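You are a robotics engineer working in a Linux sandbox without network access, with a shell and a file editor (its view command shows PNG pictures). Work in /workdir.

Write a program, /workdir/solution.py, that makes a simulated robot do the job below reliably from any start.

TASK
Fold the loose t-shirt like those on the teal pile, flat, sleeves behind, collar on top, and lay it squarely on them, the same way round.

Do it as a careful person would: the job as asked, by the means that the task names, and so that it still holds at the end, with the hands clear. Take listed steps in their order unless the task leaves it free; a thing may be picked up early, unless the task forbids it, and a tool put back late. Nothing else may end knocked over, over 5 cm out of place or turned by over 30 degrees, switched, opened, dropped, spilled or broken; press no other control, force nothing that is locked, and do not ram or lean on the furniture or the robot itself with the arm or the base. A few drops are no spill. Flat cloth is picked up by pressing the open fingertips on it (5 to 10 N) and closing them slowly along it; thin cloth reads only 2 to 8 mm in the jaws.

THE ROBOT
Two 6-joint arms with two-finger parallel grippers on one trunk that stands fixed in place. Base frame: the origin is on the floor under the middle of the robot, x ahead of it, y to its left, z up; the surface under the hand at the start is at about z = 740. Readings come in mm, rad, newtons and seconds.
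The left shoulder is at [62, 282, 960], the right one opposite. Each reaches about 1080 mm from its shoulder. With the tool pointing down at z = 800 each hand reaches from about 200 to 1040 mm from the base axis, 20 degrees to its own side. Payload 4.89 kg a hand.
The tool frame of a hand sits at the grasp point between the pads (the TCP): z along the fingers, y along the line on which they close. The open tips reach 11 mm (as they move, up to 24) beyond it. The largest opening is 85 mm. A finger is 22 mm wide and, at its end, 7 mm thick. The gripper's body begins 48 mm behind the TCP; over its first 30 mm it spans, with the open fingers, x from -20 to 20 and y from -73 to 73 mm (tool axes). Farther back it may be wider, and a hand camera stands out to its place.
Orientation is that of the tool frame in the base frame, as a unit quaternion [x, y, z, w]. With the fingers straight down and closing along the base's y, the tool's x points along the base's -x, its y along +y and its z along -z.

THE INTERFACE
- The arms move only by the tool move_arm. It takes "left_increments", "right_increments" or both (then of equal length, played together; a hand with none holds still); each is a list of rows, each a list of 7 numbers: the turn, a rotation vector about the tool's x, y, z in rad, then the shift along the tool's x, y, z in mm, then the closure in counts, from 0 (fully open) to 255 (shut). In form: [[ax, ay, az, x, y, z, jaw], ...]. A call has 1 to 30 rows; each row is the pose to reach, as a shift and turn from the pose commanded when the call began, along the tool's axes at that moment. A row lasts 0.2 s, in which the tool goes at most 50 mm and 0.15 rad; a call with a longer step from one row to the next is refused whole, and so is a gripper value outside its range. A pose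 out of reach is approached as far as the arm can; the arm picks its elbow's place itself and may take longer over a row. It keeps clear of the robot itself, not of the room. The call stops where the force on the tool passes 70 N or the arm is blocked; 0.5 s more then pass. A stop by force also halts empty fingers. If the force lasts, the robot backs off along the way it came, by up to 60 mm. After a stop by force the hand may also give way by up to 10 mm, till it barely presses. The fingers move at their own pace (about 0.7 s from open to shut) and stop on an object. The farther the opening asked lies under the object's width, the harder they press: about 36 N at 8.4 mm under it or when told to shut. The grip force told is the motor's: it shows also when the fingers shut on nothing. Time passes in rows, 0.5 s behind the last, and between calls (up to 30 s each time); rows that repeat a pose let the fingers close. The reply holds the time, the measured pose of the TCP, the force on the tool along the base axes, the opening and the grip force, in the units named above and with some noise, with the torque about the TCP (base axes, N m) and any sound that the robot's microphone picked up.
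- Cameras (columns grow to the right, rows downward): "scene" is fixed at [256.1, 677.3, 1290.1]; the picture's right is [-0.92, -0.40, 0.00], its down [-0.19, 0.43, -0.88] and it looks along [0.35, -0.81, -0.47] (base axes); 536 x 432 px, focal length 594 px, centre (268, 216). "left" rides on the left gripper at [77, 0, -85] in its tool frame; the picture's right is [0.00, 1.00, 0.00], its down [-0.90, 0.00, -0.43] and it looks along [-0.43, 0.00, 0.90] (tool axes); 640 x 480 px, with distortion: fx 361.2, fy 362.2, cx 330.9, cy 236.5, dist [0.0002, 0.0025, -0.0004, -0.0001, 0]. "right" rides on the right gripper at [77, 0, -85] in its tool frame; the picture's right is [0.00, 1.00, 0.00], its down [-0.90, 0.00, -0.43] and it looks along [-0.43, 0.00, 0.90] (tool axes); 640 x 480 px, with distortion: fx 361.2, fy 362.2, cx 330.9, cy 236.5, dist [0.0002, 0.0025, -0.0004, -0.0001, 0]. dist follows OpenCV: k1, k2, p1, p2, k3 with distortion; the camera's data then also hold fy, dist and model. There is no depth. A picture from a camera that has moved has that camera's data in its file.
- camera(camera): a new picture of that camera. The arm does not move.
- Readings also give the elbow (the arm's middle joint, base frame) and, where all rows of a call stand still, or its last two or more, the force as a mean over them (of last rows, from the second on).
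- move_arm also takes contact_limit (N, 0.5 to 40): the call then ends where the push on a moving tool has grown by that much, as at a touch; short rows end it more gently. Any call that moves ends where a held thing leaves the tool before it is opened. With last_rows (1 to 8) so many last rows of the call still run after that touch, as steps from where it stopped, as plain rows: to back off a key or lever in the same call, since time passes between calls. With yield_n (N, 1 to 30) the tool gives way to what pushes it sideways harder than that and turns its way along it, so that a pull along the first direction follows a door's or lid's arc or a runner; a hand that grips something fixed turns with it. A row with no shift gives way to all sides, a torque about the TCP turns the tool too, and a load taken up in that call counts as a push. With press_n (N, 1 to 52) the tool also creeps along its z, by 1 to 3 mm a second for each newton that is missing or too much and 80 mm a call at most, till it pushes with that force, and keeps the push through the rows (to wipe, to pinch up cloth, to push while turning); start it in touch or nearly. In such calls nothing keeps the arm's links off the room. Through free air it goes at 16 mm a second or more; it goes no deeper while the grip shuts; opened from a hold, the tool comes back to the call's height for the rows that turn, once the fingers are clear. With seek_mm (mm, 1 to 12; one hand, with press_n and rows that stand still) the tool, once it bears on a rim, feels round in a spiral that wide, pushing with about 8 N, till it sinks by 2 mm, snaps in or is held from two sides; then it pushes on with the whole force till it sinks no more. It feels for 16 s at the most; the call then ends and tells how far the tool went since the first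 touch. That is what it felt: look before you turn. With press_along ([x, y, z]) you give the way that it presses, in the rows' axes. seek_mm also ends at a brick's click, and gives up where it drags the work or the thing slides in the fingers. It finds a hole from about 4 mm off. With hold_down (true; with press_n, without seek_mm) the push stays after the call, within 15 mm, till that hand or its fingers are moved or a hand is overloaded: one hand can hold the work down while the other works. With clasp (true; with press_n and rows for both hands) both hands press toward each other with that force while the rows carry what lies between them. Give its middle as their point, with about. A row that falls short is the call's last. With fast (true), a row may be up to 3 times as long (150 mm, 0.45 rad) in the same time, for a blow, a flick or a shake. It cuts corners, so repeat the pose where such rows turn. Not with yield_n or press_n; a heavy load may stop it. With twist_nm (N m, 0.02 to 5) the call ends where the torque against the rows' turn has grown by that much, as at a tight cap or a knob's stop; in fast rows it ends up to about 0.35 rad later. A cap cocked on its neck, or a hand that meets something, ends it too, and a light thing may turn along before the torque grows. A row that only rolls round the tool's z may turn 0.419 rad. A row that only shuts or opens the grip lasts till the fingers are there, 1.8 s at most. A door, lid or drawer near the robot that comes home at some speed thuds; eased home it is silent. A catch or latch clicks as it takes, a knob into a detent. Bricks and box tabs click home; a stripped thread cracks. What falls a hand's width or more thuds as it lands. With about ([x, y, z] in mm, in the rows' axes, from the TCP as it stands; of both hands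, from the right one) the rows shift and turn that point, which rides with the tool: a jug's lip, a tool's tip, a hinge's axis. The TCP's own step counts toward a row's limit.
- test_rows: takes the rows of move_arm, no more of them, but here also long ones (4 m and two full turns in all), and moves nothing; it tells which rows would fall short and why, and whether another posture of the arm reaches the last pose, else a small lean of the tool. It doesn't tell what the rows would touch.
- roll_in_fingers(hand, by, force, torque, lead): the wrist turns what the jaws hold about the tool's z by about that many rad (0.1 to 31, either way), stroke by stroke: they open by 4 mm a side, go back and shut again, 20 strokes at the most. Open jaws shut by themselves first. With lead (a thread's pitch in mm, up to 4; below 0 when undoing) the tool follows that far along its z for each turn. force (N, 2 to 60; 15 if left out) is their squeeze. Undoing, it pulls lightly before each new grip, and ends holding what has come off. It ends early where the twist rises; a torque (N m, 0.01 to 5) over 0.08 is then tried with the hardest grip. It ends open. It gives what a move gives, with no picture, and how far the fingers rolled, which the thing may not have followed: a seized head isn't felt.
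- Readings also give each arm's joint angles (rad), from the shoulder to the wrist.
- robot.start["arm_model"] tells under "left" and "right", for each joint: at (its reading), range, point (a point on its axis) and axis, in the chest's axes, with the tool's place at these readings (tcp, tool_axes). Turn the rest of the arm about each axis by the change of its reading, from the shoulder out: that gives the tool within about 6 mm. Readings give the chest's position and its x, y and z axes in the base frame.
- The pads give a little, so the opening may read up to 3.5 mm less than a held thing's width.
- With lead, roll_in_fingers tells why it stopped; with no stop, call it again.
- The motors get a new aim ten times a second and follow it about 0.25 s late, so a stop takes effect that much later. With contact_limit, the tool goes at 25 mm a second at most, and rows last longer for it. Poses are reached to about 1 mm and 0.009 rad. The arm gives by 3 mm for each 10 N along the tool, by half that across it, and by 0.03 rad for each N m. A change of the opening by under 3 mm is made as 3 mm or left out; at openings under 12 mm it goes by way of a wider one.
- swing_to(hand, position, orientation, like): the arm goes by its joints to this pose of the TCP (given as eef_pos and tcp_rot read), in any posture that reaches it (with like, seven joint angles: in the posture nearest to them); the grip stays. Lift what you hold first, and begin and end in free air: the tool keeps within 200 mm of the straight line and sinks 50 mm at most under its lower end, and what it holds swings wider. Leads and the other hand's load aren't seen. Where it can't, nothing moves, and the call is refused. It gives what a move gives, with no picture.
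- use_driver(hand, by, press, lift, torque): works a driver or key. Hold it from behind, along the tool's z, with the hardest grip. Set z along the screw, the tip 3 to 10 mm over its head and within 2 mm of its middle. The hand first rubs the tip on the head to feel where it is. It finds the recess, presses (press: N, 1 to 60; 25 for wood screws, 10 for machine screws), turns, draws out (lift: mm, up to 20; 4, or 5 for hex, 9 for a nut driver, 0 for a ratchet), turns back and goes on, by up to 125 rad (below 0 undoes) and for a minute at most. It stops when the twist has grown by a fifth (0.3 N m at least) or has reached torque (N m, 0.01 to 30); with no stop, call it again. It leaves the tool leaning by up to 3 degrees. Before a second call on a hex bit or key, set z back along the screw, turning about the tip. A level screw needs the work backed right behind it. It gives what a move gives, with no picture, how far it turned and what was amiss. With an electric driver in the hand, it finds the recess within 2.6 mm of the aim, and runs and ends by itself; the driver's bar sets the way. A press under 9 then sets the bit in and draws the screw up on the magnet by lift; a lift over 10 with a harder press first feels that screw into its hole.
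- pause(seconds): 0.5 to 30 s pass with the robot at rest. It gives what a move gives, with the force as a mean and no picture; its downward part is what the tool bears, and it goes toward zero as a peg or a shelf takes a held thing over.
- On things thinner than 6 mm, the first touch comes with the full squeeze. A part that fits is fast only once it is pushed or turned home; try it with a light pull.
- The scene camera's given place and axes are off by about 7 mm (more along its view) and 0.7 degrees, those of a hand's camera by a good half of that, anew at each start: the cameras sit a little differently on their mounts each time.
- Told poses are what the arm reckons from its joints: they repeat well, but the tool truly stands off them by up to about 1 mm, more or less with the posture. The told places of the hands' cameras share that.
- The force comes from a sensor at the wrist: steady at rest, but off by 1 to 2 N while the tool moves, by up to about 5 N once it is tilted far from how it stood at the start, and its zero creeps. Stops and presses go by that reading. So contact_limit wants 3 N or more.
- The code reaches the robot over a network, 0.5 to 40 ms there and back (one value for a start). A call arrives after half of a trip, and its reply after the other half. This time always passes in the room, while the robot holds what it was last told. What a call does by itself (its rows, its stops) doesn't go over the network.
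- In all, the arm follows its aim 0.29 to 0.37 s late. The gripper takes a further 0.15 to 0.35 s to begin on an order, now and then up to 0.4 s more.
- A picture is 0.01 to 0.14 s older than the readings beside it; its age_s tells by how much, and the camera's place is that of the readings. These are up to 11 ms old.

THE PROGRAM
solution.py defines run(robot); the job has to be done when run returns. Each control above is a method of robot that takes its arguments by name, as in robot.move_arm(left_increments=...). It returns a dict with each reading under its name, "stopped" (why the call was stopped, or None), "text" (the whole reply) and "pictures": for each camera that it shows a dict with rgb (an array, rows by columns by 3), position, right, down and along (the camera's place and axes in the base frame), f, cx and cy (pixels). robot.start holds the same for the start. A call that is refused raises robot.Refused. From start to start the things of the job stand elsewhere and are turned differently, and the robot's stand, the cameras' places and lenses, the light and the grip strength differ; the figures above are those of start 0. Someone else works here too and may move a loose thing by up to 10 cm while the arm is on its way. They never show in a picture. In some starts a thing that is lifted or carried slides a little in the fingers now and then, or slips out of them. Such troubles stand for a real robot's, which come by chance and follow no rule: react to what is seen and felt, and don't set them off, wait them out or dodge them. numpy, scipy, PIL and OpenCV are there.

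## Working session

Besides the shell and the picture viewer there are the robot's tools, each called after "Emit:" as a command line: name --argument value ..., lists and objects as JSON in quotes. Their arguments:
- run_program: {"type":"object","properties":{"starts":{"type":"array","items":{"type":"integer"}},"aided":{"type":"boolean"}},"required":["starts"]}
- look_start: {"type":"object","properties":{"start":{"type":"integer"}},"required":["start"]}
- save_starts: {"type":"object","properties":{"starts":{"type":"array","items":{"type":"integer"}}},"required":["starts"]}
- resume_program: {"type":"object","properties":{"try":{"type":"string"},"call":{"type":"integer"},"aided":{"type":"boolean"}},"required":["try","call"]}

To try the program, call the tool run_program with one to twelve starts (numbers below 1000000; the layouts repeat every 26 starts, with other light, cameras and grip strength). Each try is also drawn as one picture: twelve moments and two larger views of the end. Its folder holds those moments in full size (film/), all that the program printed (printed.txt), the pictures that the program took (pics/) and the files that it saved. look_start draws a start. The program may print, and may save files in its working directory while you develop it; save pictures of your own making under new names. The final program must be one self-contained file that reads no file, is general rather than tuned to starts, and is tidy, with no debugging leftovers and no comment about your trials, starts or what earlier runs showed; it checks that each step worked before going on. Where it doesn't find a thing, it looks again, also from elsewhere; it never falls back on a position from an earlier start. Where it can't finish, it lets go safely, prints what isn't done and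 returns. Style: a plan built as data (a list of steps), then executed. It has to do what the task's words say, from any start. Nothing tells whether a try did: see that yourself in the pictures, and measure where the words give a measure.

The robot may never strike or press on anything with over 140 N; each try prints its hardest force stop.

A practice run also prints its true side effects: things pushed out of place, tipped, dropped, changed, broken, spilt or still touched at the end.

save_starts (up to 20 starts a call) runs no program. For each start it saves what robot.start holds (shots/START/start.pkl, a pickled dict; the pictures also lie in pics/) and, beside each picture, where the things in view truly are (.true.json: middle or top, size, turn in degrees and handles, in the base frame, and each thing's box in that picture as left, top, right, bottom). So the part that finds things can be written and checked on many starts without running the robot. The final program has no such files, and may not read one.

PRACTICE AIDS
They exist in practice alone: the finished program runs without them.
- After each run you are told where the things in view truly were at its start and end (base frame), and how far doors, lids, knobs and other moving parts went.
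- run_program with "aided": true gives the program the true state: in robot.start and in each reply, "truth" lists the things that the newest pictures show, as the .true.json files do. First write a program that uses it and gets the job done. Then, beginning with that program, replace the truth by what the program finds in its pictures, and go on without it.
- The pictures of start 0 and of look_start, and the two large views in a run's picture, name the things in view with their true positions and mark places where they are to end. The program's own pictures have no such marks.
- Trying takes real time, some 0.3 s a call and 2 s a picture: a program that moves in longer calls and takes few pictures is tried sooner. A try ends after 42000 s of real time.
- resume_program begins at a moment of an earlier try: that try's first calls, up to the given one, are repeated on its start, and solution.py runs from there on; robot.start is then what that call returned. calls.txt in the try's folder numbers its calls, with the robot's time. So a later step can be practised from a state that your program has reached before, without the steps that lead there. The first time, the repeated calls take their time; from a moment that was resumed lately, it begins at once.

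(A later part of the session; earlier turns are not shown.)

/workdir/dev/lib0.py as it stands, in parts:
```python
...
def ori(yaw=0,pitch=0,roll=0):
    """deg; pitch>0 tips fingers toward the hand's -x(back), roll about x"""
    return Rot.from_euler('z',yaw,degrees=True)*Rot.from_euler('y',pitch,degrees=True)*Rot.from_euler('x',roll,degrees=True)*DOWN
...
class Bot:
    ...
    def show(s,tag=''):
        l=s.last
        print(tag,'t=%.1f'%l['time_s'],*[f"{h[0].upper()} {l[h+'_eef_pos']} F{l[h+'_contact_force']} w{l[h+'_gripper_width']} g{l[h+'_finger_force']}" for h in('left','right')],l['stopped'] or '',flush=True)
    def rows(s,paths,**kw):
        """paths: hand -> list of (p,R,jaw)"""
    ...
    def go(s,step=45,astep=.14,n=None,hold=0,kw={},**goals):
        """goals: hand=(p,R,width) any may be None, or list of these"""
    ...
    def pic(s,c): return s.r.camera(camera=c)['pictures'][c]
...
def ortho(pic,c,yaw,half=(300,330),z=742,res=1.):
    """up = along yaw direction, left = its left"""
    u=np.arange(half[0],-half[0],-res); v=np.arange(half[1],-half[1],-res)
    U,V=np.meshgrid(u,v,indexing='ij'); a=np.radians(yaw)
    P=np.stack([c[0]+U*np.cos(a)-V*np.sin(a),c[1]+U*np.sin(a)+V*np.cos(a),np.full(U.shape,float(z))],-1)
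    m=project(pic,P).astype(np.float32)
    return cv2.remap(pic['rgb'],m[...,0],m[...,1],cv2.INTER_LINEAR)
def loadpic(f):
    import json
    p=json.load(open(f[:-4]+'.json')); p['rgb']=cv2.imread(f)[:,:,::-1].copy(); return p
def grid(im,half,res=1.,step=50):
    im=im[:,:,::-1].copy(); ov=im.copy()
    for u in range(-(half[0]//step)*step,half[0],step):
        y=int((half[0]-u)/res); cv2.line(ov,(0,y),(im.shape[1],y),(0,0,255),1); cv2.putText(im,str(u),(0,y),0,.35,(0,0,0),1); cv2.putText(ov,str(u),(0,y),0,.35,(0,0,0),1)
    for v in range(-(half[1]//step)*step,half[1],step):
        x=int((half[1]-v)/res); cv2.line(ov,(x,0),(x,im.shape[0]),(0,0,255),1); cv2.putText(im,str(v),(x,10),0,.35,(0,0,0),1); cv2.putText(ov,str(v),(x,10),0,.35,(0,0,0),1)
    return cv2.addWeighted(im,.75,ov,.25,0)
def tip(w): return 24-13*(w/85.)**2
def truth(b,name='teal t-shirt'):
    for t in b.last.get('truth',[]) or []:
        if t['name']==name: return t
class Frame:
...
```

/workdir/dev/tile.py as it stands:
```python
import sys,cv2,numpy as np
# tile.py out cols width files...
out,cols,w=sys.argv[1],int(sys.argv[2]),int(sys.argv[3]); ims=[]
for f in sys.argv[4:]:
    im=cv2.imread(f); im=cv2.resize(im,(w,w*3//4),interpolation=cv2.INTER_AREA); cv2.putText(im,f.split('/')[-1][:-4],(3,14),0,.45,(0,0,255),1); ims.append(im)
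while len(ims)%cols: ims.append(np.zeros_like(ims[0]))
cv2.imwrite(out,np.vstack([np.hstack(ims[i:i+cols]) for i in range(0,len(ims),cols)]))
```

View /workdir/dev/t.png

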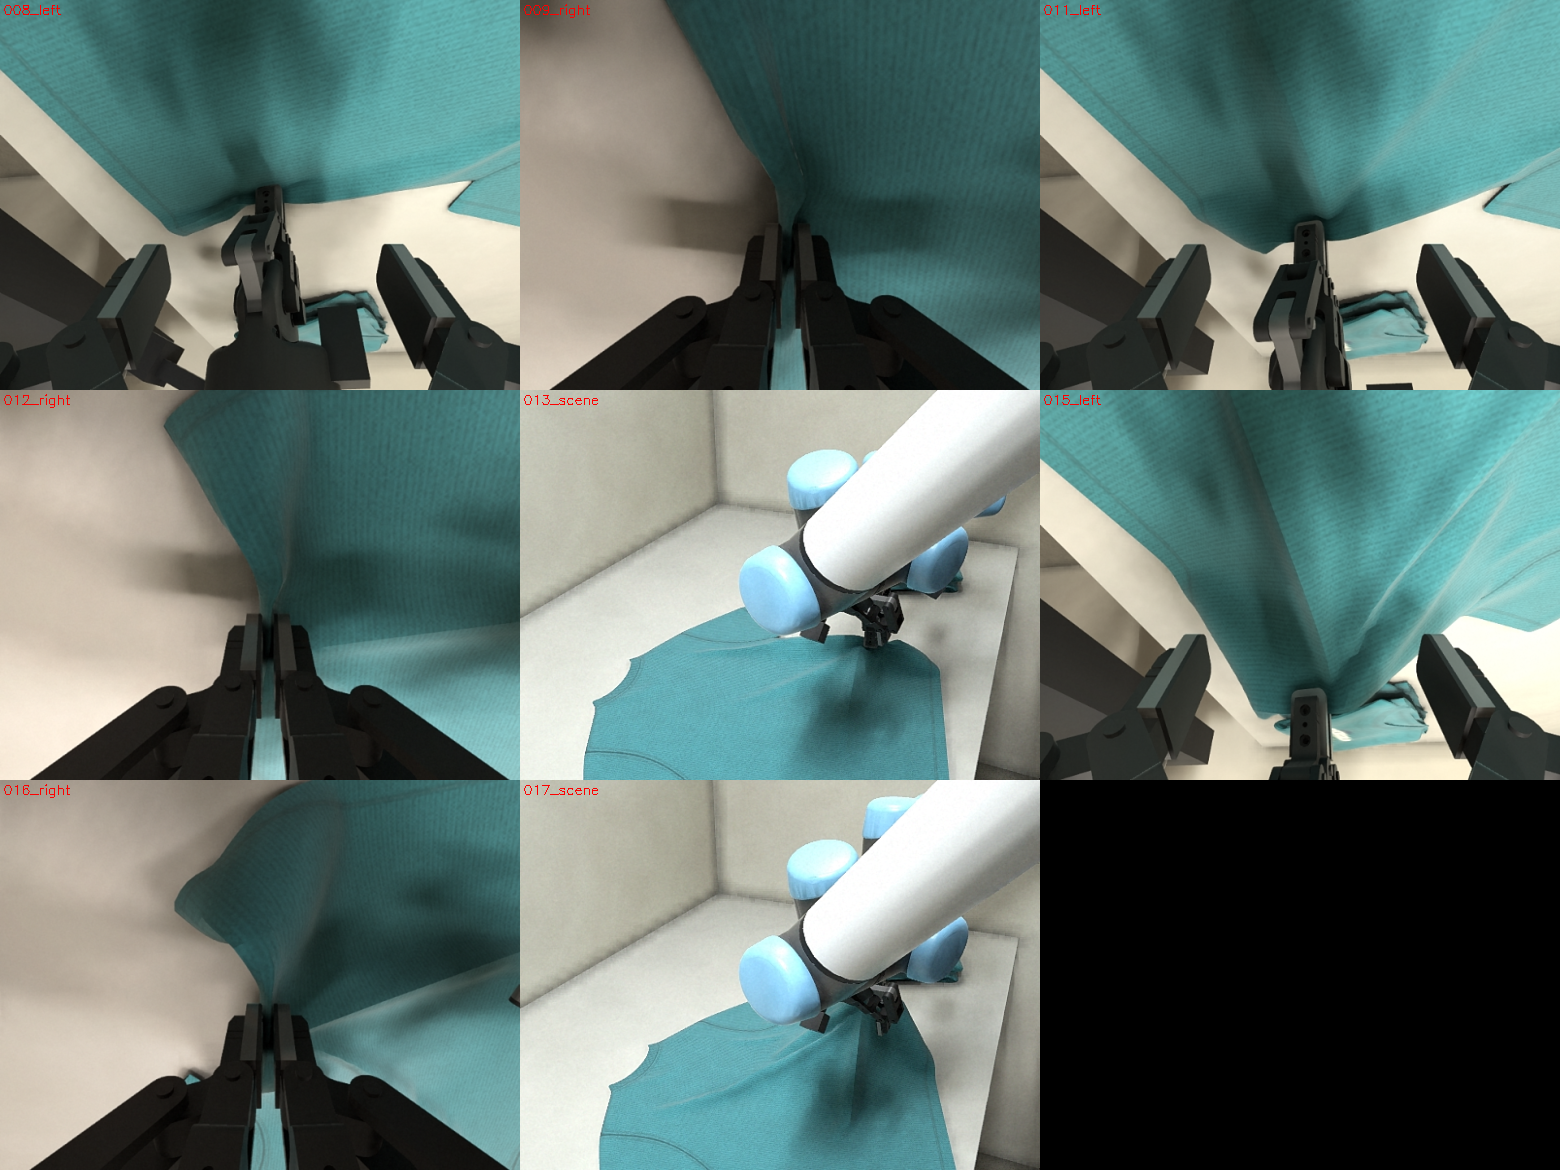

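```bash
cd /workdir; cat > dev/kin.py <<'E'
import pickle,json,numpy as np
from scipy.spatial.transform import Rotation as Rot
ST=pickle.load(open('/workdir/shots/0/start.pkl','rb'))
J=[0,1,3,4,5,6]
def rotm(a,t):
    K=np.array([[0,-a[2],a[1]],[a[2],0,-a[0]],[-a[1],a[0],0]]); return np.eye(3)+np.sin(t)*K+(1-np.cos(t))*K@K
class Arm:
    def __init__(s,h):
        m=ST['arm_model'][h]; s.at=np.array(m['at'])[J]; s.rng=np.array(m['range'])[J]
        s.pt=np.array(m['point'])[J]+[0,0,960]; s.ax=np.array(m['axis'])[J]; s.ax/=np.linalg.norm(s.ax,axis=1)[:,None]
        s.tcp=np.array(m['tcp'])+[0,0,960]; s.R0=Rot.from_matrix(np.array(m['tool_axes']).T).as_matrix()
    def fk(s,q):
        R=np.eye(3); t=np.zeros(3); P=[];A=[]
        for i in range(6):
            P.append(R@s.pt[i]+t); A.append(R@s.ax[i]); M=rotm(A[-1],q[i]-s.at[i]); R=M@R; t=M@(t-P[-1])+P[-1]
        return R@s.tcp+t,R@s.R0,np.array(P),np.array(A)
    def ik(s,p,R,q=None):
        q=(s.at if q is None else q).copy(); R=R.as_matrix()
        for it in range(80):
            x,M,P,A=s.fk(q); e=np.r_[p-x,200*Rot.from_matrix(R@M.T).as_rotvec()]
            if np.linalg.norm(e)<.3: break
            Jm=np.vstack([np.cross(A,x-P).T,200*A.T]); d=np.linalg.solve(Jm.T@Jm+200*np.eye(6),Jm.T@e)
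            q=np.clip(q+d*min(1,.3/np.abs(d).max()),s.rng[:,0],s.rng[:,1])
        return q,np.linalg.norm(e)
    def caps(s,q):
        x,M,P,A=s.fk(q); sh=P[1]; el=P[2]; off=sh-P[0]; z=M[:,2]
        return {'base':(P[0]-[0,0,160],P[0]+[0,0,20],65),'sh':(P[0],sh,62),'upper':(sh,el+off,58),'elbow':(el,el+off,60),'fore':(el,P[3],45),'w1':(P[3],P[4],45),'w2':(P[4],P[5],45),'w3':(P[5]-30*z,x-70*z,45),'cam':(x+M@[77,-15,-95],x+M@[77,15,-95],25),'fing':(x-60*z,x+10*z,20)}
ARM={h:Arm(h) for h in('left','right')}
def segd(a,b,c,d):
    t=np.linspace(0,1,25)[:,None]; P=a+t*(b-a); u=np.clip((P-c)@(d-c)/max((d-c)@(d-c),1e-9),0,1)[:,None]
    return np.linalg.norm(P-c-u*(d-c),axis=1).min()
def gap(ql,qr):
    A=ARM['left'].caps(ql);B=ARM['right'].caps(qr)
    return min((round(segd(a[0],a[1],b[0],b[1])-a[2]-b[2]),k,l) for k,a in A.items() for l,b in B.items())
def selfgap(h,q):
    A=ARM[h].caps(q)
    return min((round(segd(*A[k][:2],*A[l][:2])-A[k][2]-A[l][2]),k,l) for k in('base','sh','upper') for l in('w1','w2','w3','cam','fing'))
def layout(s):
    return json.load(open(f'/workdir/shots/{s}/pics/000_scene.true.json'))['things']
E
python3 - <<'E'
exec(open('dev/lib0.py').read()); exec(open('dev/kin.py').read())
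p=loadpic('runs/004_start0/pics/002_left.png')
def back(pic,u,v,z):
    r=np.array(pic['along'])+(u-pic['cx'])/pic['f']*np.array(pic['right'])+(v-pic['cy'])/pic['f']*np.array(pic['down']); o=np.array(pic['position']); return o+r*(z-o[2])/r[2]
print('table',back(p,637,108,740),back(p,600,390,740),'beam top',back(p,300,38,798))
p=loadpic('runs/004_start0/pics/003_right.png'); print(back(p,54,55,740),back(p,78,390,740))
p=loadpic('start0/pics/000_left.png'); print(back(p,300,435,740))
for s in range(26):
    S=Frame(layout(s)[0]); out=[]
    for sg,hs,hh in((1,'left','right'),(-1,'right','left')):
      for vs,vh,roll in((230,165,0),(0,55,40)):
        q={}
        R=ori(S.yaw,0,sg*roll)
        q[hs],e1=ARM[hs].ik(S(350,sg*vs,25),R); q[hh],e2=ARM[hh].ik(S(25,sg*vh,25),R)
        out.append((int(e1),int(e2),gap(q['left'],q['right'])))
    print(s,out)
print(ori(0,0,40).apply([0,0,1]))
E
```

```text
table [238.52801869 577.04801012 740.        ] [701.97938595 584.43578872 740.        ] beam top [161.41668581  81.65647767 798.        ]
[ 234.66314431 -697.39611519  740.        ] [ 574.2311567  -698.43055993  740.        ]
[1049.45959801  250.07853451  740.        ]
0 [(0, 0, (79, 'upper', 'w2')), (0, 0, (179, 'cam', 'w3')), (0, 0, (159, 'w3', 'w1')), (0, 0, (159, 'w3', 'elbow'))]
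1 [(0, 0, (90, 'upper', 'w1')), (0, 0, (152, 'elbow', 'elbow')), (0, 0, (169, 'w3', 'w1')), (0, 0, (152, 'w2', 'elbow'))]
2 [(0, 0, (93, 'upper', 'w1')), (0, 0, (147, 'fore', 'w3')), (0, 0, (170, 'w3', 'w1')), (283, 0, (106, 'fing', 'cam'))]
3 [(0, 0, (134, 'sh', 'cam')), (0, 0, (135, 'elbow', 'elbow')), (0, 0, (95, 'cam', 'sh')), (0, 0, (162, 'elbow', 'elbow'))]
4 [(0, 0, (52, 'upper', 'w2')), (0, 0, (161, 'elbow', 'elbow')), (0, 0, (164, 'w3', 'w1')), (0, 0, (154, 'upper', 'elbow'))]
5 [(0, 0, (138, 'upper', 'w1')), (0, 0, (157, 'elbow', 'elbow')), (0, 0, (128, 'w1', 'upper')), (0, 0, (180, 'w2', 'cam'))]
6 [(0, 0, (121, 'upper', 'w1')), (0, 0, (166, 'elbow', 'elbow')), (0, 0, (139, 'w1', 'upper')), (0, 0, (160, 'elbow', 'elbow'))]
7 [(0, 0, (148, 'upper', 'w1')), (0, 0, (168, 'elbow', 'w3')), (0, 0, (141, 'w1', 'upper')), (0, 0, (172, 'w3', 'elbow'))]
8 [(0, 0, (101, 'upper', 'w1')), (0, 0, (176, 'w1', 'w3')), (0, 0, (160, 'w3', 'w1')), (202, 0, (61, 'cam', 'elbow'))]
9 [(0, 0, (89, 'upper', 'w1')), (0, 0, (138, 'w1', 'fore')), (0, 0, (176, 'w3', 'w1')), (145, 0, (126, 'w3', 'elbow'))]
10 [(0, 0, (165, 'w1', 'w3')), (0, 0, (154, 'elbow', 'upper')), (0, 0, (51, 'w2', 'upper')), (0, 0, (155, 'elbow', 'elbow'))]
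11 [(0, 0, (79, 'upper', 'w1')), (0, 0, (172, 'elbow', 'elbow')), (0, 0, (163, 'w3', 'w1')), (0, 0, (145, 'w3', 'elbow'))]
12 [(0, 0, (124, 'upper', 'w1')), (0, 0, (180, 'cam', 'w2')), (0, 0, (159, 'w1', 'upper')), (0, 0, (168, 'w3', 'elbow'))]
13 [(0, 0, (39, 'upper', 'w1')), (0, 0, (173, 'elbow', 'elbow')), (0, 0, (167, 'w3', 'w1')), (0, 0, (134, 'w2', 'elbow'))]
14 [(0, 0, (57, 'upper', 'w1')), (0, 0, (145, 'elbow', 'elbow')), (0, 0, (171, 'w3', 'w1')), (0, 0, (179, 'w3', 'cam'))]
15 [(0, 0, (62, 'upper', 'w1')), (0, 0, (130, 'elbow', 'elbow')), (0, 0, (172, 'w3', 'w1')), (0, 0, (179, 'w3', 'cam'))]
16 [(0, 0, (124, 'upper', 'w1')), (0, 0, (179, 'cam', 'w3')), (0, 0, (157, 'w1', 'upper')), (0, 0, (89, 'cam', 'elbow'))]
17 [(0, 0, (111, 'upper', 'w1')), (0, 0, (179, 'cam', 'w3')), (0, 0, (158, 'w3', 'w1')), (0, 0, (116, 'w3', 'elbow'))]
18 [(0, 0, (93, 'upper', 'w1')), (0, 0, (138, 'elbow', 'elbow')), (0, 0, (169, 'w3', 'w1')), (0, 0, (180, 'w2', 'cam'))]
19 [(0, 0, (100, 'upper', 'w2')), (0, 0, (179, 'cam', 'w3')), (0, 0, (157, 'w1', 'upper')), (0, 0, (164, 'upper', 'elbow'))]
20 [(0, 0, (14, 'upper', 'w1')), (0, 0, (160, 'w1', 'fore')), (0, 0, (172, 'w3', 'w1')), (0, 0, (179, 'w3', 'cam'))]
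21 [(0, 0, (95, 'upper', 'w1')), (0, 0, (134, 'elbow', 'elbow')), (0, 0, (169, 'w3', 'w1')), (0, 0, (180, 'w2', 'cam'))]
22 [(0, 0, (133, 'upper', 'w1')), (0, 0, (180, 'cam', 'w2')), (0, 0, (141, 'w1', 'upper')), (0, 0, (171, 'elbow', 'elbow'))]
23 [(0, 0, (40, 'upper', 'w1')), (0, 0, (137, 'w1', 'fore')), (0, 0, (178, 'w3', 'w1')), (128, 0, (132, 'w3', 'elbow'))]
24 [(0, 0, (91, 'upper', 'w1')), (0, 0, (132, 'elbow', 'elbow')), (0, 0, (135, 'cam', 'sh')), (0, 0, (166, 'elbow', 'elbow'))]
25 [(0, 0, (144, 'sh', 'cam')), (0, 0, (179, 'cam', 'w3')), (0, 0, (98, 'w1', 'upper')), (0, 0, (127, 'elbow', 'elbow'))]
[ 0.          0.64278761 -0.76604444]
```

```bash
cd /workdir; cat >> dev/lib0.py <<'E'
def start_no():
    import os,re
    return int(re.search(r'start(\d+)',os.getcwd()).group(1))
def tcp(tipp,R,w=5): return np.array(tipp,float)-R.apply([0,0,tip(w)])
def tr(b,S,tag=''):
    t=truth(b)
    if not t: return print(tag,'no truth')
    f=lambda p:(round((np.array(p[:2])-S.o)@S.d),round((np.array(p[:2])-S.o)@S.n),round(p[2]-740))
    print(tag,'corners',[f(p) for p in t['own_corners']],'neck',f(t['neck']),'top',t['top_z']-740,{k:v for k,v in t.items() if k not in('own_corners','neck','top_z','corners','box','name','centre')},flush=True)
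def pinch2(b,g,press=6,n=2,above=4,thick=3):
    """g: hand -> (centre xy at start, centre xy at end, R, w)"""
    b.go(**{h:[([p[0],p[1],740+tip(w)+45],R,w),([p[0],p[1],740+tip(w)+thick+above],R,w)] for h,(p,q,R,w) in g.items()})
    b.go(**{h:(None,None,None) for h in g},n=2,kw=dict(press_n=press)); b.show('press')
    b.go(**{h:([q[0],q[1],b.p[h][2]],None,0) for h,(p,q,R,w) in g.items()},n=n,hold=1,kw=dict(press_n=press)); b.show('shut')
E
cat > solution.py <<'E'
import sys,os,time
def run(robot):
    exec(open('/workdir/dev/lib0.py').read(),globals())
    b=Bot(robot); S=Frame(truth(b)); V=start_no()//26
    t0=time.time(); print('variant',V,time.ctime())
    w,off,tilt,par=[(30,2,40,0),(40,-10,40,0),(30,10,55,1),(30,2,0,0)][V]
    sg=1; F=103
    # edge points
    E={'left':(np.array([345.,253.]),),'right':(np.array([25.,182.]),)}
    g={};V0={}
    for h,(e,) in E.items():
        if par:
            u=e[0]+(5 if h=='right' else 0); v=e[1]-off
            g[h]=(S(u,v),S(u,v),ori(S.yaw+90 if h=='right' else S.yaw-90),w); V0[h]=(u,v-11,v)
        else:
            vo=e[1]-off-3; vi=vo-w
            g[h]=(S(e[0],(vo+vi)/2),S(e[0],vi+2),ori(S.yaw),w); V0[h]=(e[0],vi,vi+2)
    b.go(**{h:(p+[0,0,110],R,w) for h,(p,q,R,w) in g.items()})
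    pinch2(b,g,n=5); tr(b,S,'pinched'); print(time.time()-t0)
    b.pic('left');b.pic('right')
    paths={h:[] for h in g}; N=12
    for h in g:
        u,vi,v0=V0[h]; l=v0-F
        for i in range(1,N+1):
            a=np.pi*i/N; k=i/N
            R=Rot.from_rotvec(np.r_[S.d,0]*np.radians(tilt)*k)*g[h][2]
            v=F+l*np.cos(a)+8*k; z=2+.75*l*np.sin(a)+18*k
            paths[h].append((tcp(S(u,v,z),R),R,255))
    b.rows({h:p[:7] for h,p in paths.items()}); b.show('half'); b.pic('scene');b.pic('right');b.pic('left'); tr(b,S,'half')
    b.rows({h:p[7:] for h,p in paths.items()}); b.show('over'); b.pic('scene');b.pic('right');b.pic('left'); tr(b,S,'over')
    b.go(**{h:(None,None,28) for h in g})
    b.go(**{h:(b.p[h]-b.R[h].apply([0,0,40])+[0,0,10],None,None) for h in g},step=25)
    print(time.time()-t0)
    b.go(left=(S(170,0,380),ori(S.yaw,20),0),right=(S(100,-350,250),ori(S.yaw,0),None))
    p=b.pic('left');b.pic('scene'); tr(b,S,'end')
    cv2.imwrite('top.png',grid(ortho(p,S(250,0),S.yaw),(300,330)))
    print(time.time()-t0,time.ctime())
E
```

```text
(no output)
```

Emit:
run_program --starts '[12,38,64,90]' --aided true

```text
start 12: the program ran to its end; ended at 17 s after 19 calls; force stops 0; side effects: none; picture: runs/006_start12/film.png
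truly, at the start (base frame, mm): teal t-shirt middle [595.0, 33.0, 742.0], its own corners (two of the hem, then the upper outer ends) [[336.0, -150.0, 742.0], [335.0, 214.0, 742.0], [721.0, 308.0, 743.0], [723.0, -241.0, 743.0]], the middle of its top edge [819.0, 34.0, 742.0], 100% lying open; folded teal t-shirt middle [534.0, -489.0, 771.0], turned -60.0 degrees; folded teal t-shirt middle [539.0, -480.0, 750.0], turned -62.0 degrees
truly, at the end (base frame, mm): teal t-shirt middle [593.0, 2.0, 744.0], its own corners (two of the hem, then the upper outer ends) [[336.0, -147.0, 742.0], [334.0, 67.0, 759.0], [718.0, 41.0, 761.0], [723.0, -237.0, 742.0]], the middle of its top edge [817.0, 39.0, 742.0], 78% lying open; folded teal t-shirt middle [534.0, -489.0, 771.0], turned -60.0 degrees; folded teal t-shirt middle [539.0, -480.0, 750.0], turned -62.0 degrees
variant 0 Tue Dec 29 08:17:27 2026
press t=5.6 L [679.3, 266.1, 766.8] F[0.2, 0.3, 1.8] w30.0 g0.2 R [359.9, 193.9, 765.7] F[-0.1, 0.3, 2.2] w29.6 g0.4 
shut t=8.2 L [680.1, 253.7, 766.8] F[-0.5, 2.4, 7.2] w3.6 g12.4 R [360.6, 182.0, 766.0] F[-1.1, 1.6, 6.6] w3.2 g35.5 
pinched corners [(0, -178, 2), (4, 164, 2), (375, 255, 1), (385, -271, 2)] neck (482, 4, 2) top 18.0 {'lies_open': 1.0}
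157.76690983772278
half t=10.3 L [680.2, 101.5, 857.9] F[0.0, 0.9, -0.1] w3.6 g12.0 R [359.5, 117.3, 805.7] F[-0.4, -0.7, 0.2] w3.2 g35.5 
half corners [(0, -179, 2), (4, 109, 38), (382, 104, 82), (386, -271, 2)] neck (482, 5, 2) top 109.0 {'lies_open': 0.82}
over t=12.0 L [680.5, 11.9, 777.4] F[0.2, 0.8, -0.6] w3.2 g11.8 R [360.2, 80.8, 776.8] F[-0.9, -1.1, 0.7] w3.2 g36.1 
over corners [(0, -179, 2), (5, 79, 16), (388, 16, 15), (386, -271, 2)] neck (482, 5, 2) top 38.0 {'lies_open': 0.78}
458.2893319129944
end corners [(0, -179, 2), (-1, 35, 19), (383, 7, 21), (386, -271, 2)] neck (482, 5, 2) top 28.0 {'lies_open': 0.78}
468.12274265289307 Tue Dec 29 08:25:16 2026

start 38: the program ran to its end; ended at 18 s after 19 calls; force stops 0; side effects: none; picture: runs/006_start38/film.png
truly, at the start (base frame, mm): teal t-shirt middle [595.0, 33.0, 742.0], its own corners (two of the hem, then the upper outer ends) [[336.0, -150.0, 742.0], [335.0, 214.0, 742.0], [721.0, 308.0, 743.0], [723.0, -241.0, 743.0]], the middle of its top edge [819.0, 34.0, 742.0], 100% lying open; folded teal t-shirt middle [534.0, -489.0, 771.0], turned -60.0 degrees; folded teal t-shirt middle [539.0, -480.0, 750.0], turned -62.0 degrees
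truly, at the end (base frame, mm): teal t-shirt middle [592.0, 3.0, 744.0], its own corners (two of the hem, then the upper outer ends) [[334.0, -144.0, 742.0], [337.0, 72.0, 756.0], [704.0, 21.0, 772.0], [721.0, -237.0, 742.0]], the middle of its top edge [816.0, 39.0, 742.0], 78% lying open; folded teal t-shirt middle [534.0, -489.0, 771.0], turned -60.0 degrees; folded teal t-shirt middle [539.0, -480.0, 750.0], turned -62.0 degrees
variant 1 Tue Dec 29 08:17:27 2026
press t=5.3 L [679.6, 273.5, 764.9] F[-0.1, 0.4, 2.5] w40.3 g0.4 R [360.1, 201.3, 764.5] F[0.3, -0.7, 3.5] w40.0 g0.9 
shut t=7.8 L [680.4, 255.0, 766.1] F[-0.2, 1.7, 6.3] w3.2 g33.2 R [359.7, 183.7, 765.8] F[1.0, 1.7, 6.4] w3.2 g32.4 
pinched corners [(-2, -176, 2), (7, 160, 2), (379, 245, 2), (383, -271, 2)] neck (483, 3, 2) top 22.0 {'lies_open': 1.0}
121.99978041648865
half t=10.0 L [679.8, 100.9, 859.1] F[-0.2, 0.7, -1.4] w3.2 g32.6 R [360.0, 116.9, 807.3] F[0.0, -0.1, 0.1] w3.2 g32.4 
half corners [(-2, -176, 2), (7, 102, 49), (376, 98, 90), (384, -271, 2)] neck (481, 5, 2) top 113.0 {'lies_open': 0.82}
over t=11.8 L [679.9, 10.1, 776.4] F[-0.8, 0.7, -1.1] w3.2 g32.9 R [360.5, 78.6, 776.5] F[-0.8, 0.5, 0.7] w3.2 g32.9 
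over corners [(-2, -176, 2), (7, 68, 24), (376, 13, 27), (384, -271, 2)] neck (481, 5, 2) top 43.0 {'lies_open': 0.78}
350.6874358654022
end corners [(-2, -176, 2), (2, 40, 16), (368, -13, 32), (384, -271, 2)] neck (481, 5, 2) top 35.0 {'lies_open': 0.78}
363.2823874950409 Tue Dec 29 08:23:30 2026

start 64: the program ran to its end; ended at 18 s after 19 calls; force stops 0; side effects: none; picture: runs/006_start64/film.png
truly, at the start (base frame, mm): teal t-shirt middle [595.0, 33.0, 742.0], its own corners (two of the hem, then the upper outer ends) [[336.0, -150.0, 742.0], [335.0, 214.0, 742.0], [721.0, 308.0, 743.0], [723.0, -241.0, 743.0]], the middle of its top edge [819.0, 34.0, 742.0], 100% lying open; folded teal t-shirt middle [534.0, -489.0, 771.0], turned -60.0 degrees; folded teal t-shirt middle [539.0, -480.0, 750.0], turned -62.0 degrees
truly, at the end (base frame, mm): teal t-shirt middle [589.0, -3.0, 745.0], its own corners (two of the hem, then the upper outer ends) [[334.0, -145.0, 742.0], [343.0, 70.0, 766.0], [657.0, 39.0, 757.0], [721.0, -231.0, 742.0]], the middle of its top edge [812.0, 45.0, 742.0], 74% lying open; folded teal t-shirt middle [534.0, -489.0, 771.0], turned -60.0 degrees; folded teal t-shirt middle [539.0, -480.0, 750.0], turned -62.0 degrees
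variant 2 Tue Dec 29 08:17:26 2026
press t=5.4 L [679.3, 276.4, 765.9] F[-0.4, 0.2, 2.9] w29.6 g0.3 R [364.7, 204.3, 765.8] F[0.3, 0.2, 2.2] w29.6 g0.3 
shut t=8.4 L [679.2, 275.8, 766.2] F[-1.2, 0.3, 5.4] w3.2 g29.0 R [365.1, 204.1, 766.3] F[-0.6, -0.5, 5.4] w2.4 g25.6 
pinched corners [(-1, -178, 2), (15, 181, 2), (374, 272, 3), (384, -265, 2)] neck (477, 11, 2) top 14.0 {'lies_open': 1.0}
128.4084346294403
half t=10.4 L [679.7, 92.6, 872.5] F[1.3, 1.7, -0.5] w3.2 g28.5 R [365.4, 108.6, 820.9] F[-0.7, 0.7, -0.8] w2.4 g25.1 
half corners [(-2, -177, 2), (13, 94, 43), (356, 112, 112), (384, -265, 2)] neck (477, 11, 2) top 131.0 {'lies_open': 0.79}
over t=12.2 L [680.3, -15.1, 772.4] F[1.9, 2.6, 0.9] w3.2 g28.8 R [365.5, 53.6, 771.7] F[-0.2, -1.3, -0.7] w1.9 g25.0 
over corners [(-2, -177, 2), (17, 53, 15), (344, 1, 36), (384, -265, 2)] neck (477, 11, 2) top 44.0 {'lies_open': 0.73}
346.36787819862366
end corners [(-2, -177, 2), (8, 38, 26), (322, 6, 17), (384, -265, 2)] neck (477, 11, 2) top 39.0 {'lies_open': 0.74}
363.92798113822937 Tue Dec 29 08:23:30 2026

start 90: the program ran to its end; ended at 19 s after 19 calls; force stops 0; side effects: none; picture: runs/006_start90/film.png
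truly, at the start (base frame, mm): teal t-shirt middle [595.0, 33.0, 742.0], its own corners (two of the hem, then the upper outer ends) [[336.0, -150.0, 742.0], [335.0, 214.0, 742.0], [721.0, 308.0, 743.0], [723.0, -241.0, 743.0]], the middle of its top edge [819.0, 34.0, 742.0], 100% lying open; folded teal t-shirt middle [534.0, -489.0, 771.0], turned -60.0 degrees; folded teal t-shirt middle [539.0, -480.0, 750.0], turned -62.0 degrees
truly, at the end (base frame, mm): teal t-shirt middle [592.0, 0.0, 744.0], its own corners (two of the hem, then the upper outer ends) [[332.0, -145.0, 742.0], [336.0, 59.0, 759.0], [711.0, 51.0, 762.0], [719.0, -239.0, 742.0]], the middle of its top edge [816.0, 35.0, 742.0], 78% lying open; folded teal t-shirt middle [534.0, -489.0, 771.0], turned -60.0 degrees; folded teal t-shirt middle [539.0, -480.0, 750.0], turned -62.0 degrees
variant 3 Tue Dec 29 08:17:28 2026
press t=7.2 L [679.9, 266.5, 765.8] F[-0.1, 0.2, 1.5] w30.0 g0.0 R [360.1, 194.6, 765.6] F[-0.7, 0.5, 2.0] w30.0 g0.1 
shut t=9.7 L [679.9, 253.9, 766.0] F[-0.2, 0.6, 6.8] w3.6 g6.3 R [360.0, 182.0, 765.8] F[-0.4, 2.3, 6.3] w3.9 g7.4 
pinched corners [(-4, -177, 2), (4, 164, 2), (379, 254, 1), (381, -274, 2)] neck (482, 0, 2) top 18.0 {'lies_open': 1.0}
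127.68344140052795
half t=11.9 L [680.5, 110.0, 858.9] F[-0.2, 0.3, 0.1] w3.6 g6.5 R [360.1, 127.4, 807.4] F[0.2, 0.8, -0.2] w3.9 g7.0 
half corners [(-4, -177, 2), (3, 107, 35), (372, 107, 79), (382, -273, 2)] neck (481, 1, 2) top 106.0 {'lies_open': 0.81}
over t=13.6 L [681.2, 26.5, 781.4] F[-0.3, -0.1, 0.2] w3.6 g6.5 R [360.1, 95.9, 781.6] F[0.2, 0.8, 0.4] w3.9 g8.1 
over corners [(-4, -177, 2), (4, 78, 14), (376, 25, 15), (382, -273, 2)] neck (481, 1, 2) top 35.0 {'lies_open': 0.78}
346.5708568096161
end corners [(-4, -177, 2), (1, 27, 19), (376, 17, 22), (382, -273, 2)] neck (481, 1, 2) top 39.0 {'lies_open': 0.78}
361.62146186828613 Tue Dec 29 08:23:30 2026
```

```bash
cd /workdir; cat > dev/tops.py <<'E'
import sys,cv2,numpy as np
cols=int(sys.argv[1]); sc=float(sys.argv[2]); ims=[]
for f in sys.argv[3:]:
    im=cv2.imread(f); im=cv2.resize(im,None,fx=sc,fy=sc,interpolation=cv2.INTER_AREA); cv2.putText(im,'/'.join(f.split('/')[-2:])[:-4],(3,im.shape[0]-6),0,.45,(0,0,255),1); ims.append(im)
H=max(i.shape[0] for i in ims);W=max(i.shape[1] for i in ims)
ims=[cv2.copyMakeBorder(i,0,H-i.shape[0],0,W-i.shape[1],0) for i in ims]
while len(ims)%cols: ims.append(np.zeros_like(ims[0]))
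cv2.imwrite('/workdir/dev/t.png',np.vstack([np.hstack(ims[i:i+cols]) for i in range(0,len(ims),cols)]))
E
python3 dev/tops.py 2 0.9 runs/006_start{12,38,64,90}/top.png; python3 dev/tile.py dev/t2.png 3 440 $(ls runs/006_start38/pics/*.png | grep -v 000_ | head -9)
```

```text
(no output)
```

View /workdir/dev/t.png

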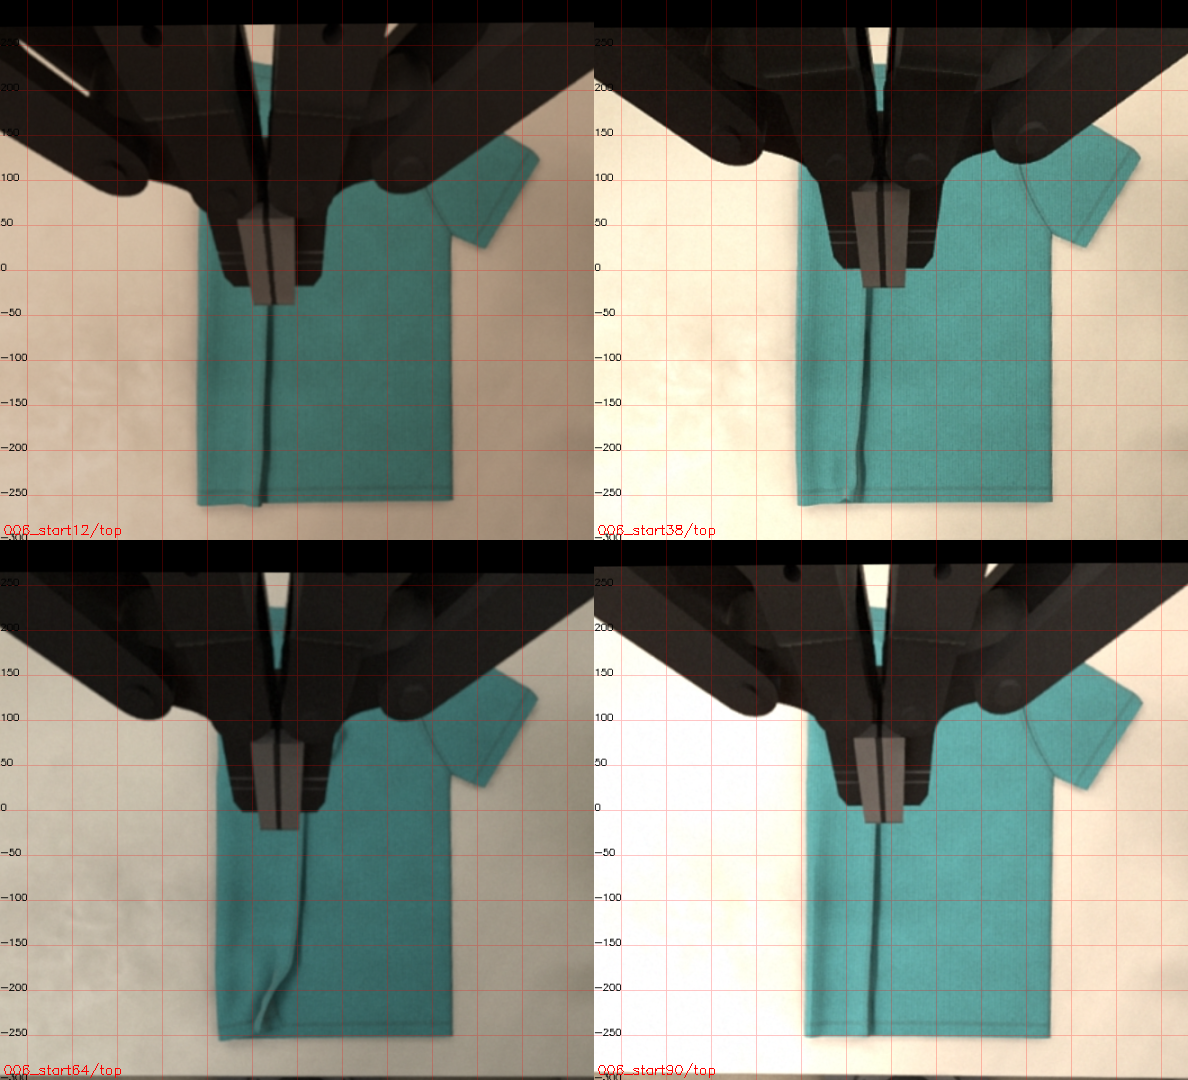

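View /workdir/dev/t2.png

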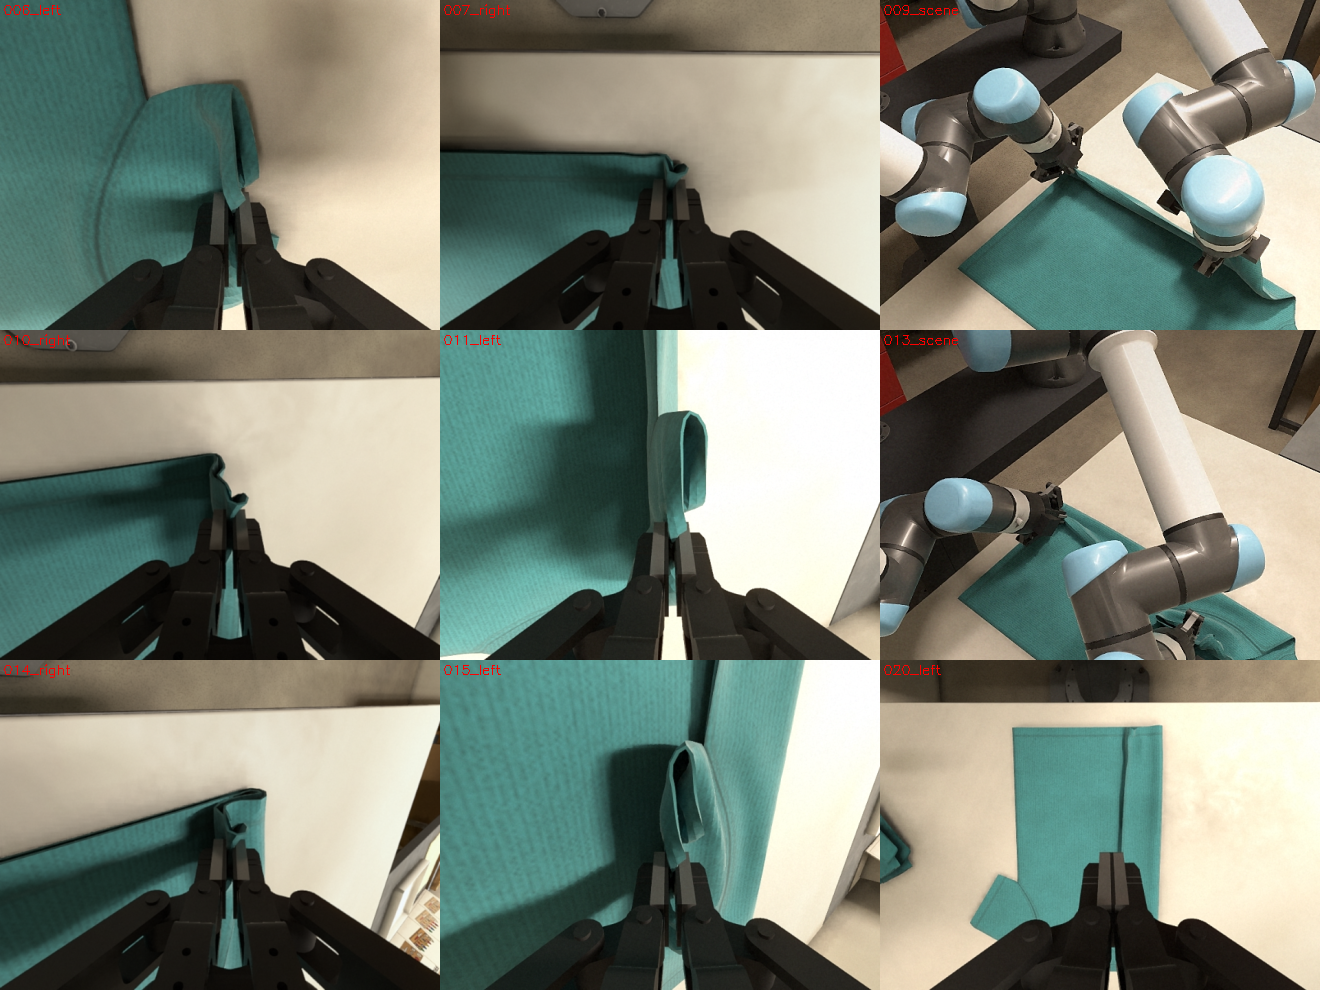

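```bash
cd /workdir; python3 dev/tile.py dev/t.png 2 536 runs/006_start{12,38,64,90}/pics/021_scene.png; cat runs/006_start90/calls.txt | tr '\n' ';'
```

```text
1 4.3 s move_arm;2 6.2 s move_arm;3 7.2 s move_arm;4 9.7 s move_arm;5 9.7 s camera;6 9.7 s camera;7 11.9 s move_arm;8 11.9 s camera;9 11.9 s camera;10 11.9 s camera;11 13.6 s move_arm;12 13.6 s camera;13 13.6 s camera;14 13.6 s camera;15 15.0 s move_arm;16 16.0 s move_arm;17 19.3 s move_arm;18 19.3 s camera;19 19.3 s camera;[ WARN:0@0.032] global loadsave.cpp:275 findDecoder imread_('runs/006_start64/pics/021_scene.png'): can't open/read file: check file path/integrity
Traceback (most recent call last):
  File "/workdir/dev/tile.py", line 5, in <module>
    im=cv2.imread(f); im=cv2.resize(im,(w,w*3//4),interpolation=cv2.INTER_AREA); cv2.putText(im,f.split('/')[-1][:-4],(3,14),0,.45,(0,0,255),1); ims.append(im)
                         ~~~~~~~~~~^^^^^^^^^^^^^^^^^^^^^^^^^^^^^^^^^^^^^^^^^^^^
cv2.error: OpenCV(4.12.0) /io/opencv/modules/imgproc/src/resize.cpp:4208: error: (-215:Assertion failed) !ssize.empty() in function 'resize'
```

View /workdir/dev/t.png

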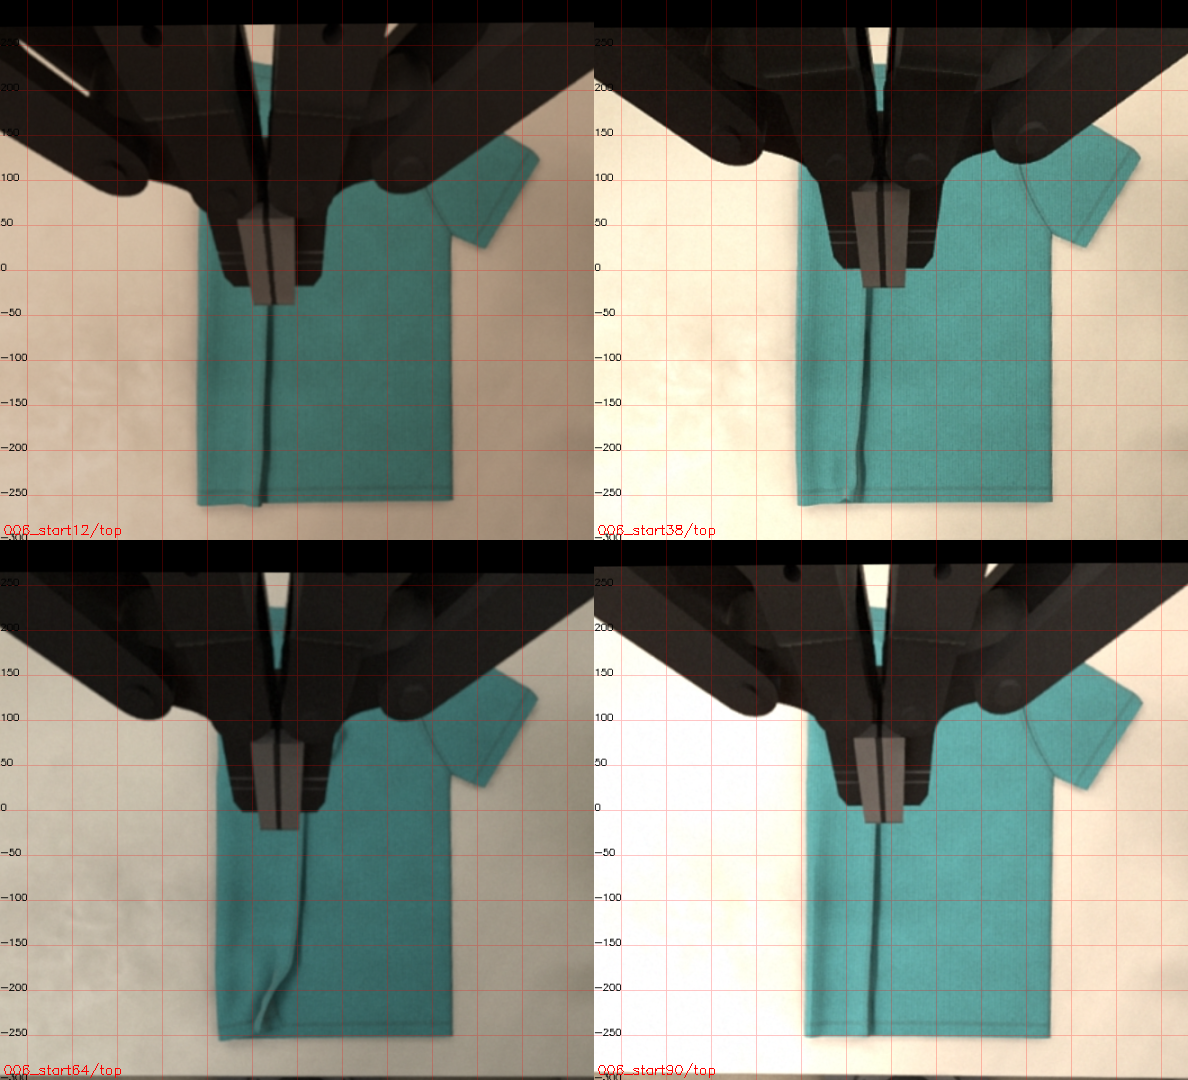

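```bash
cd /workdir; python3 dev/tile.py dev/t.png 2 536 $(for s in 12 38 64 90; do ls runs/006_start$s/pics/*scene.png | tail -1; done) && echo ok
```

```text
ok
```

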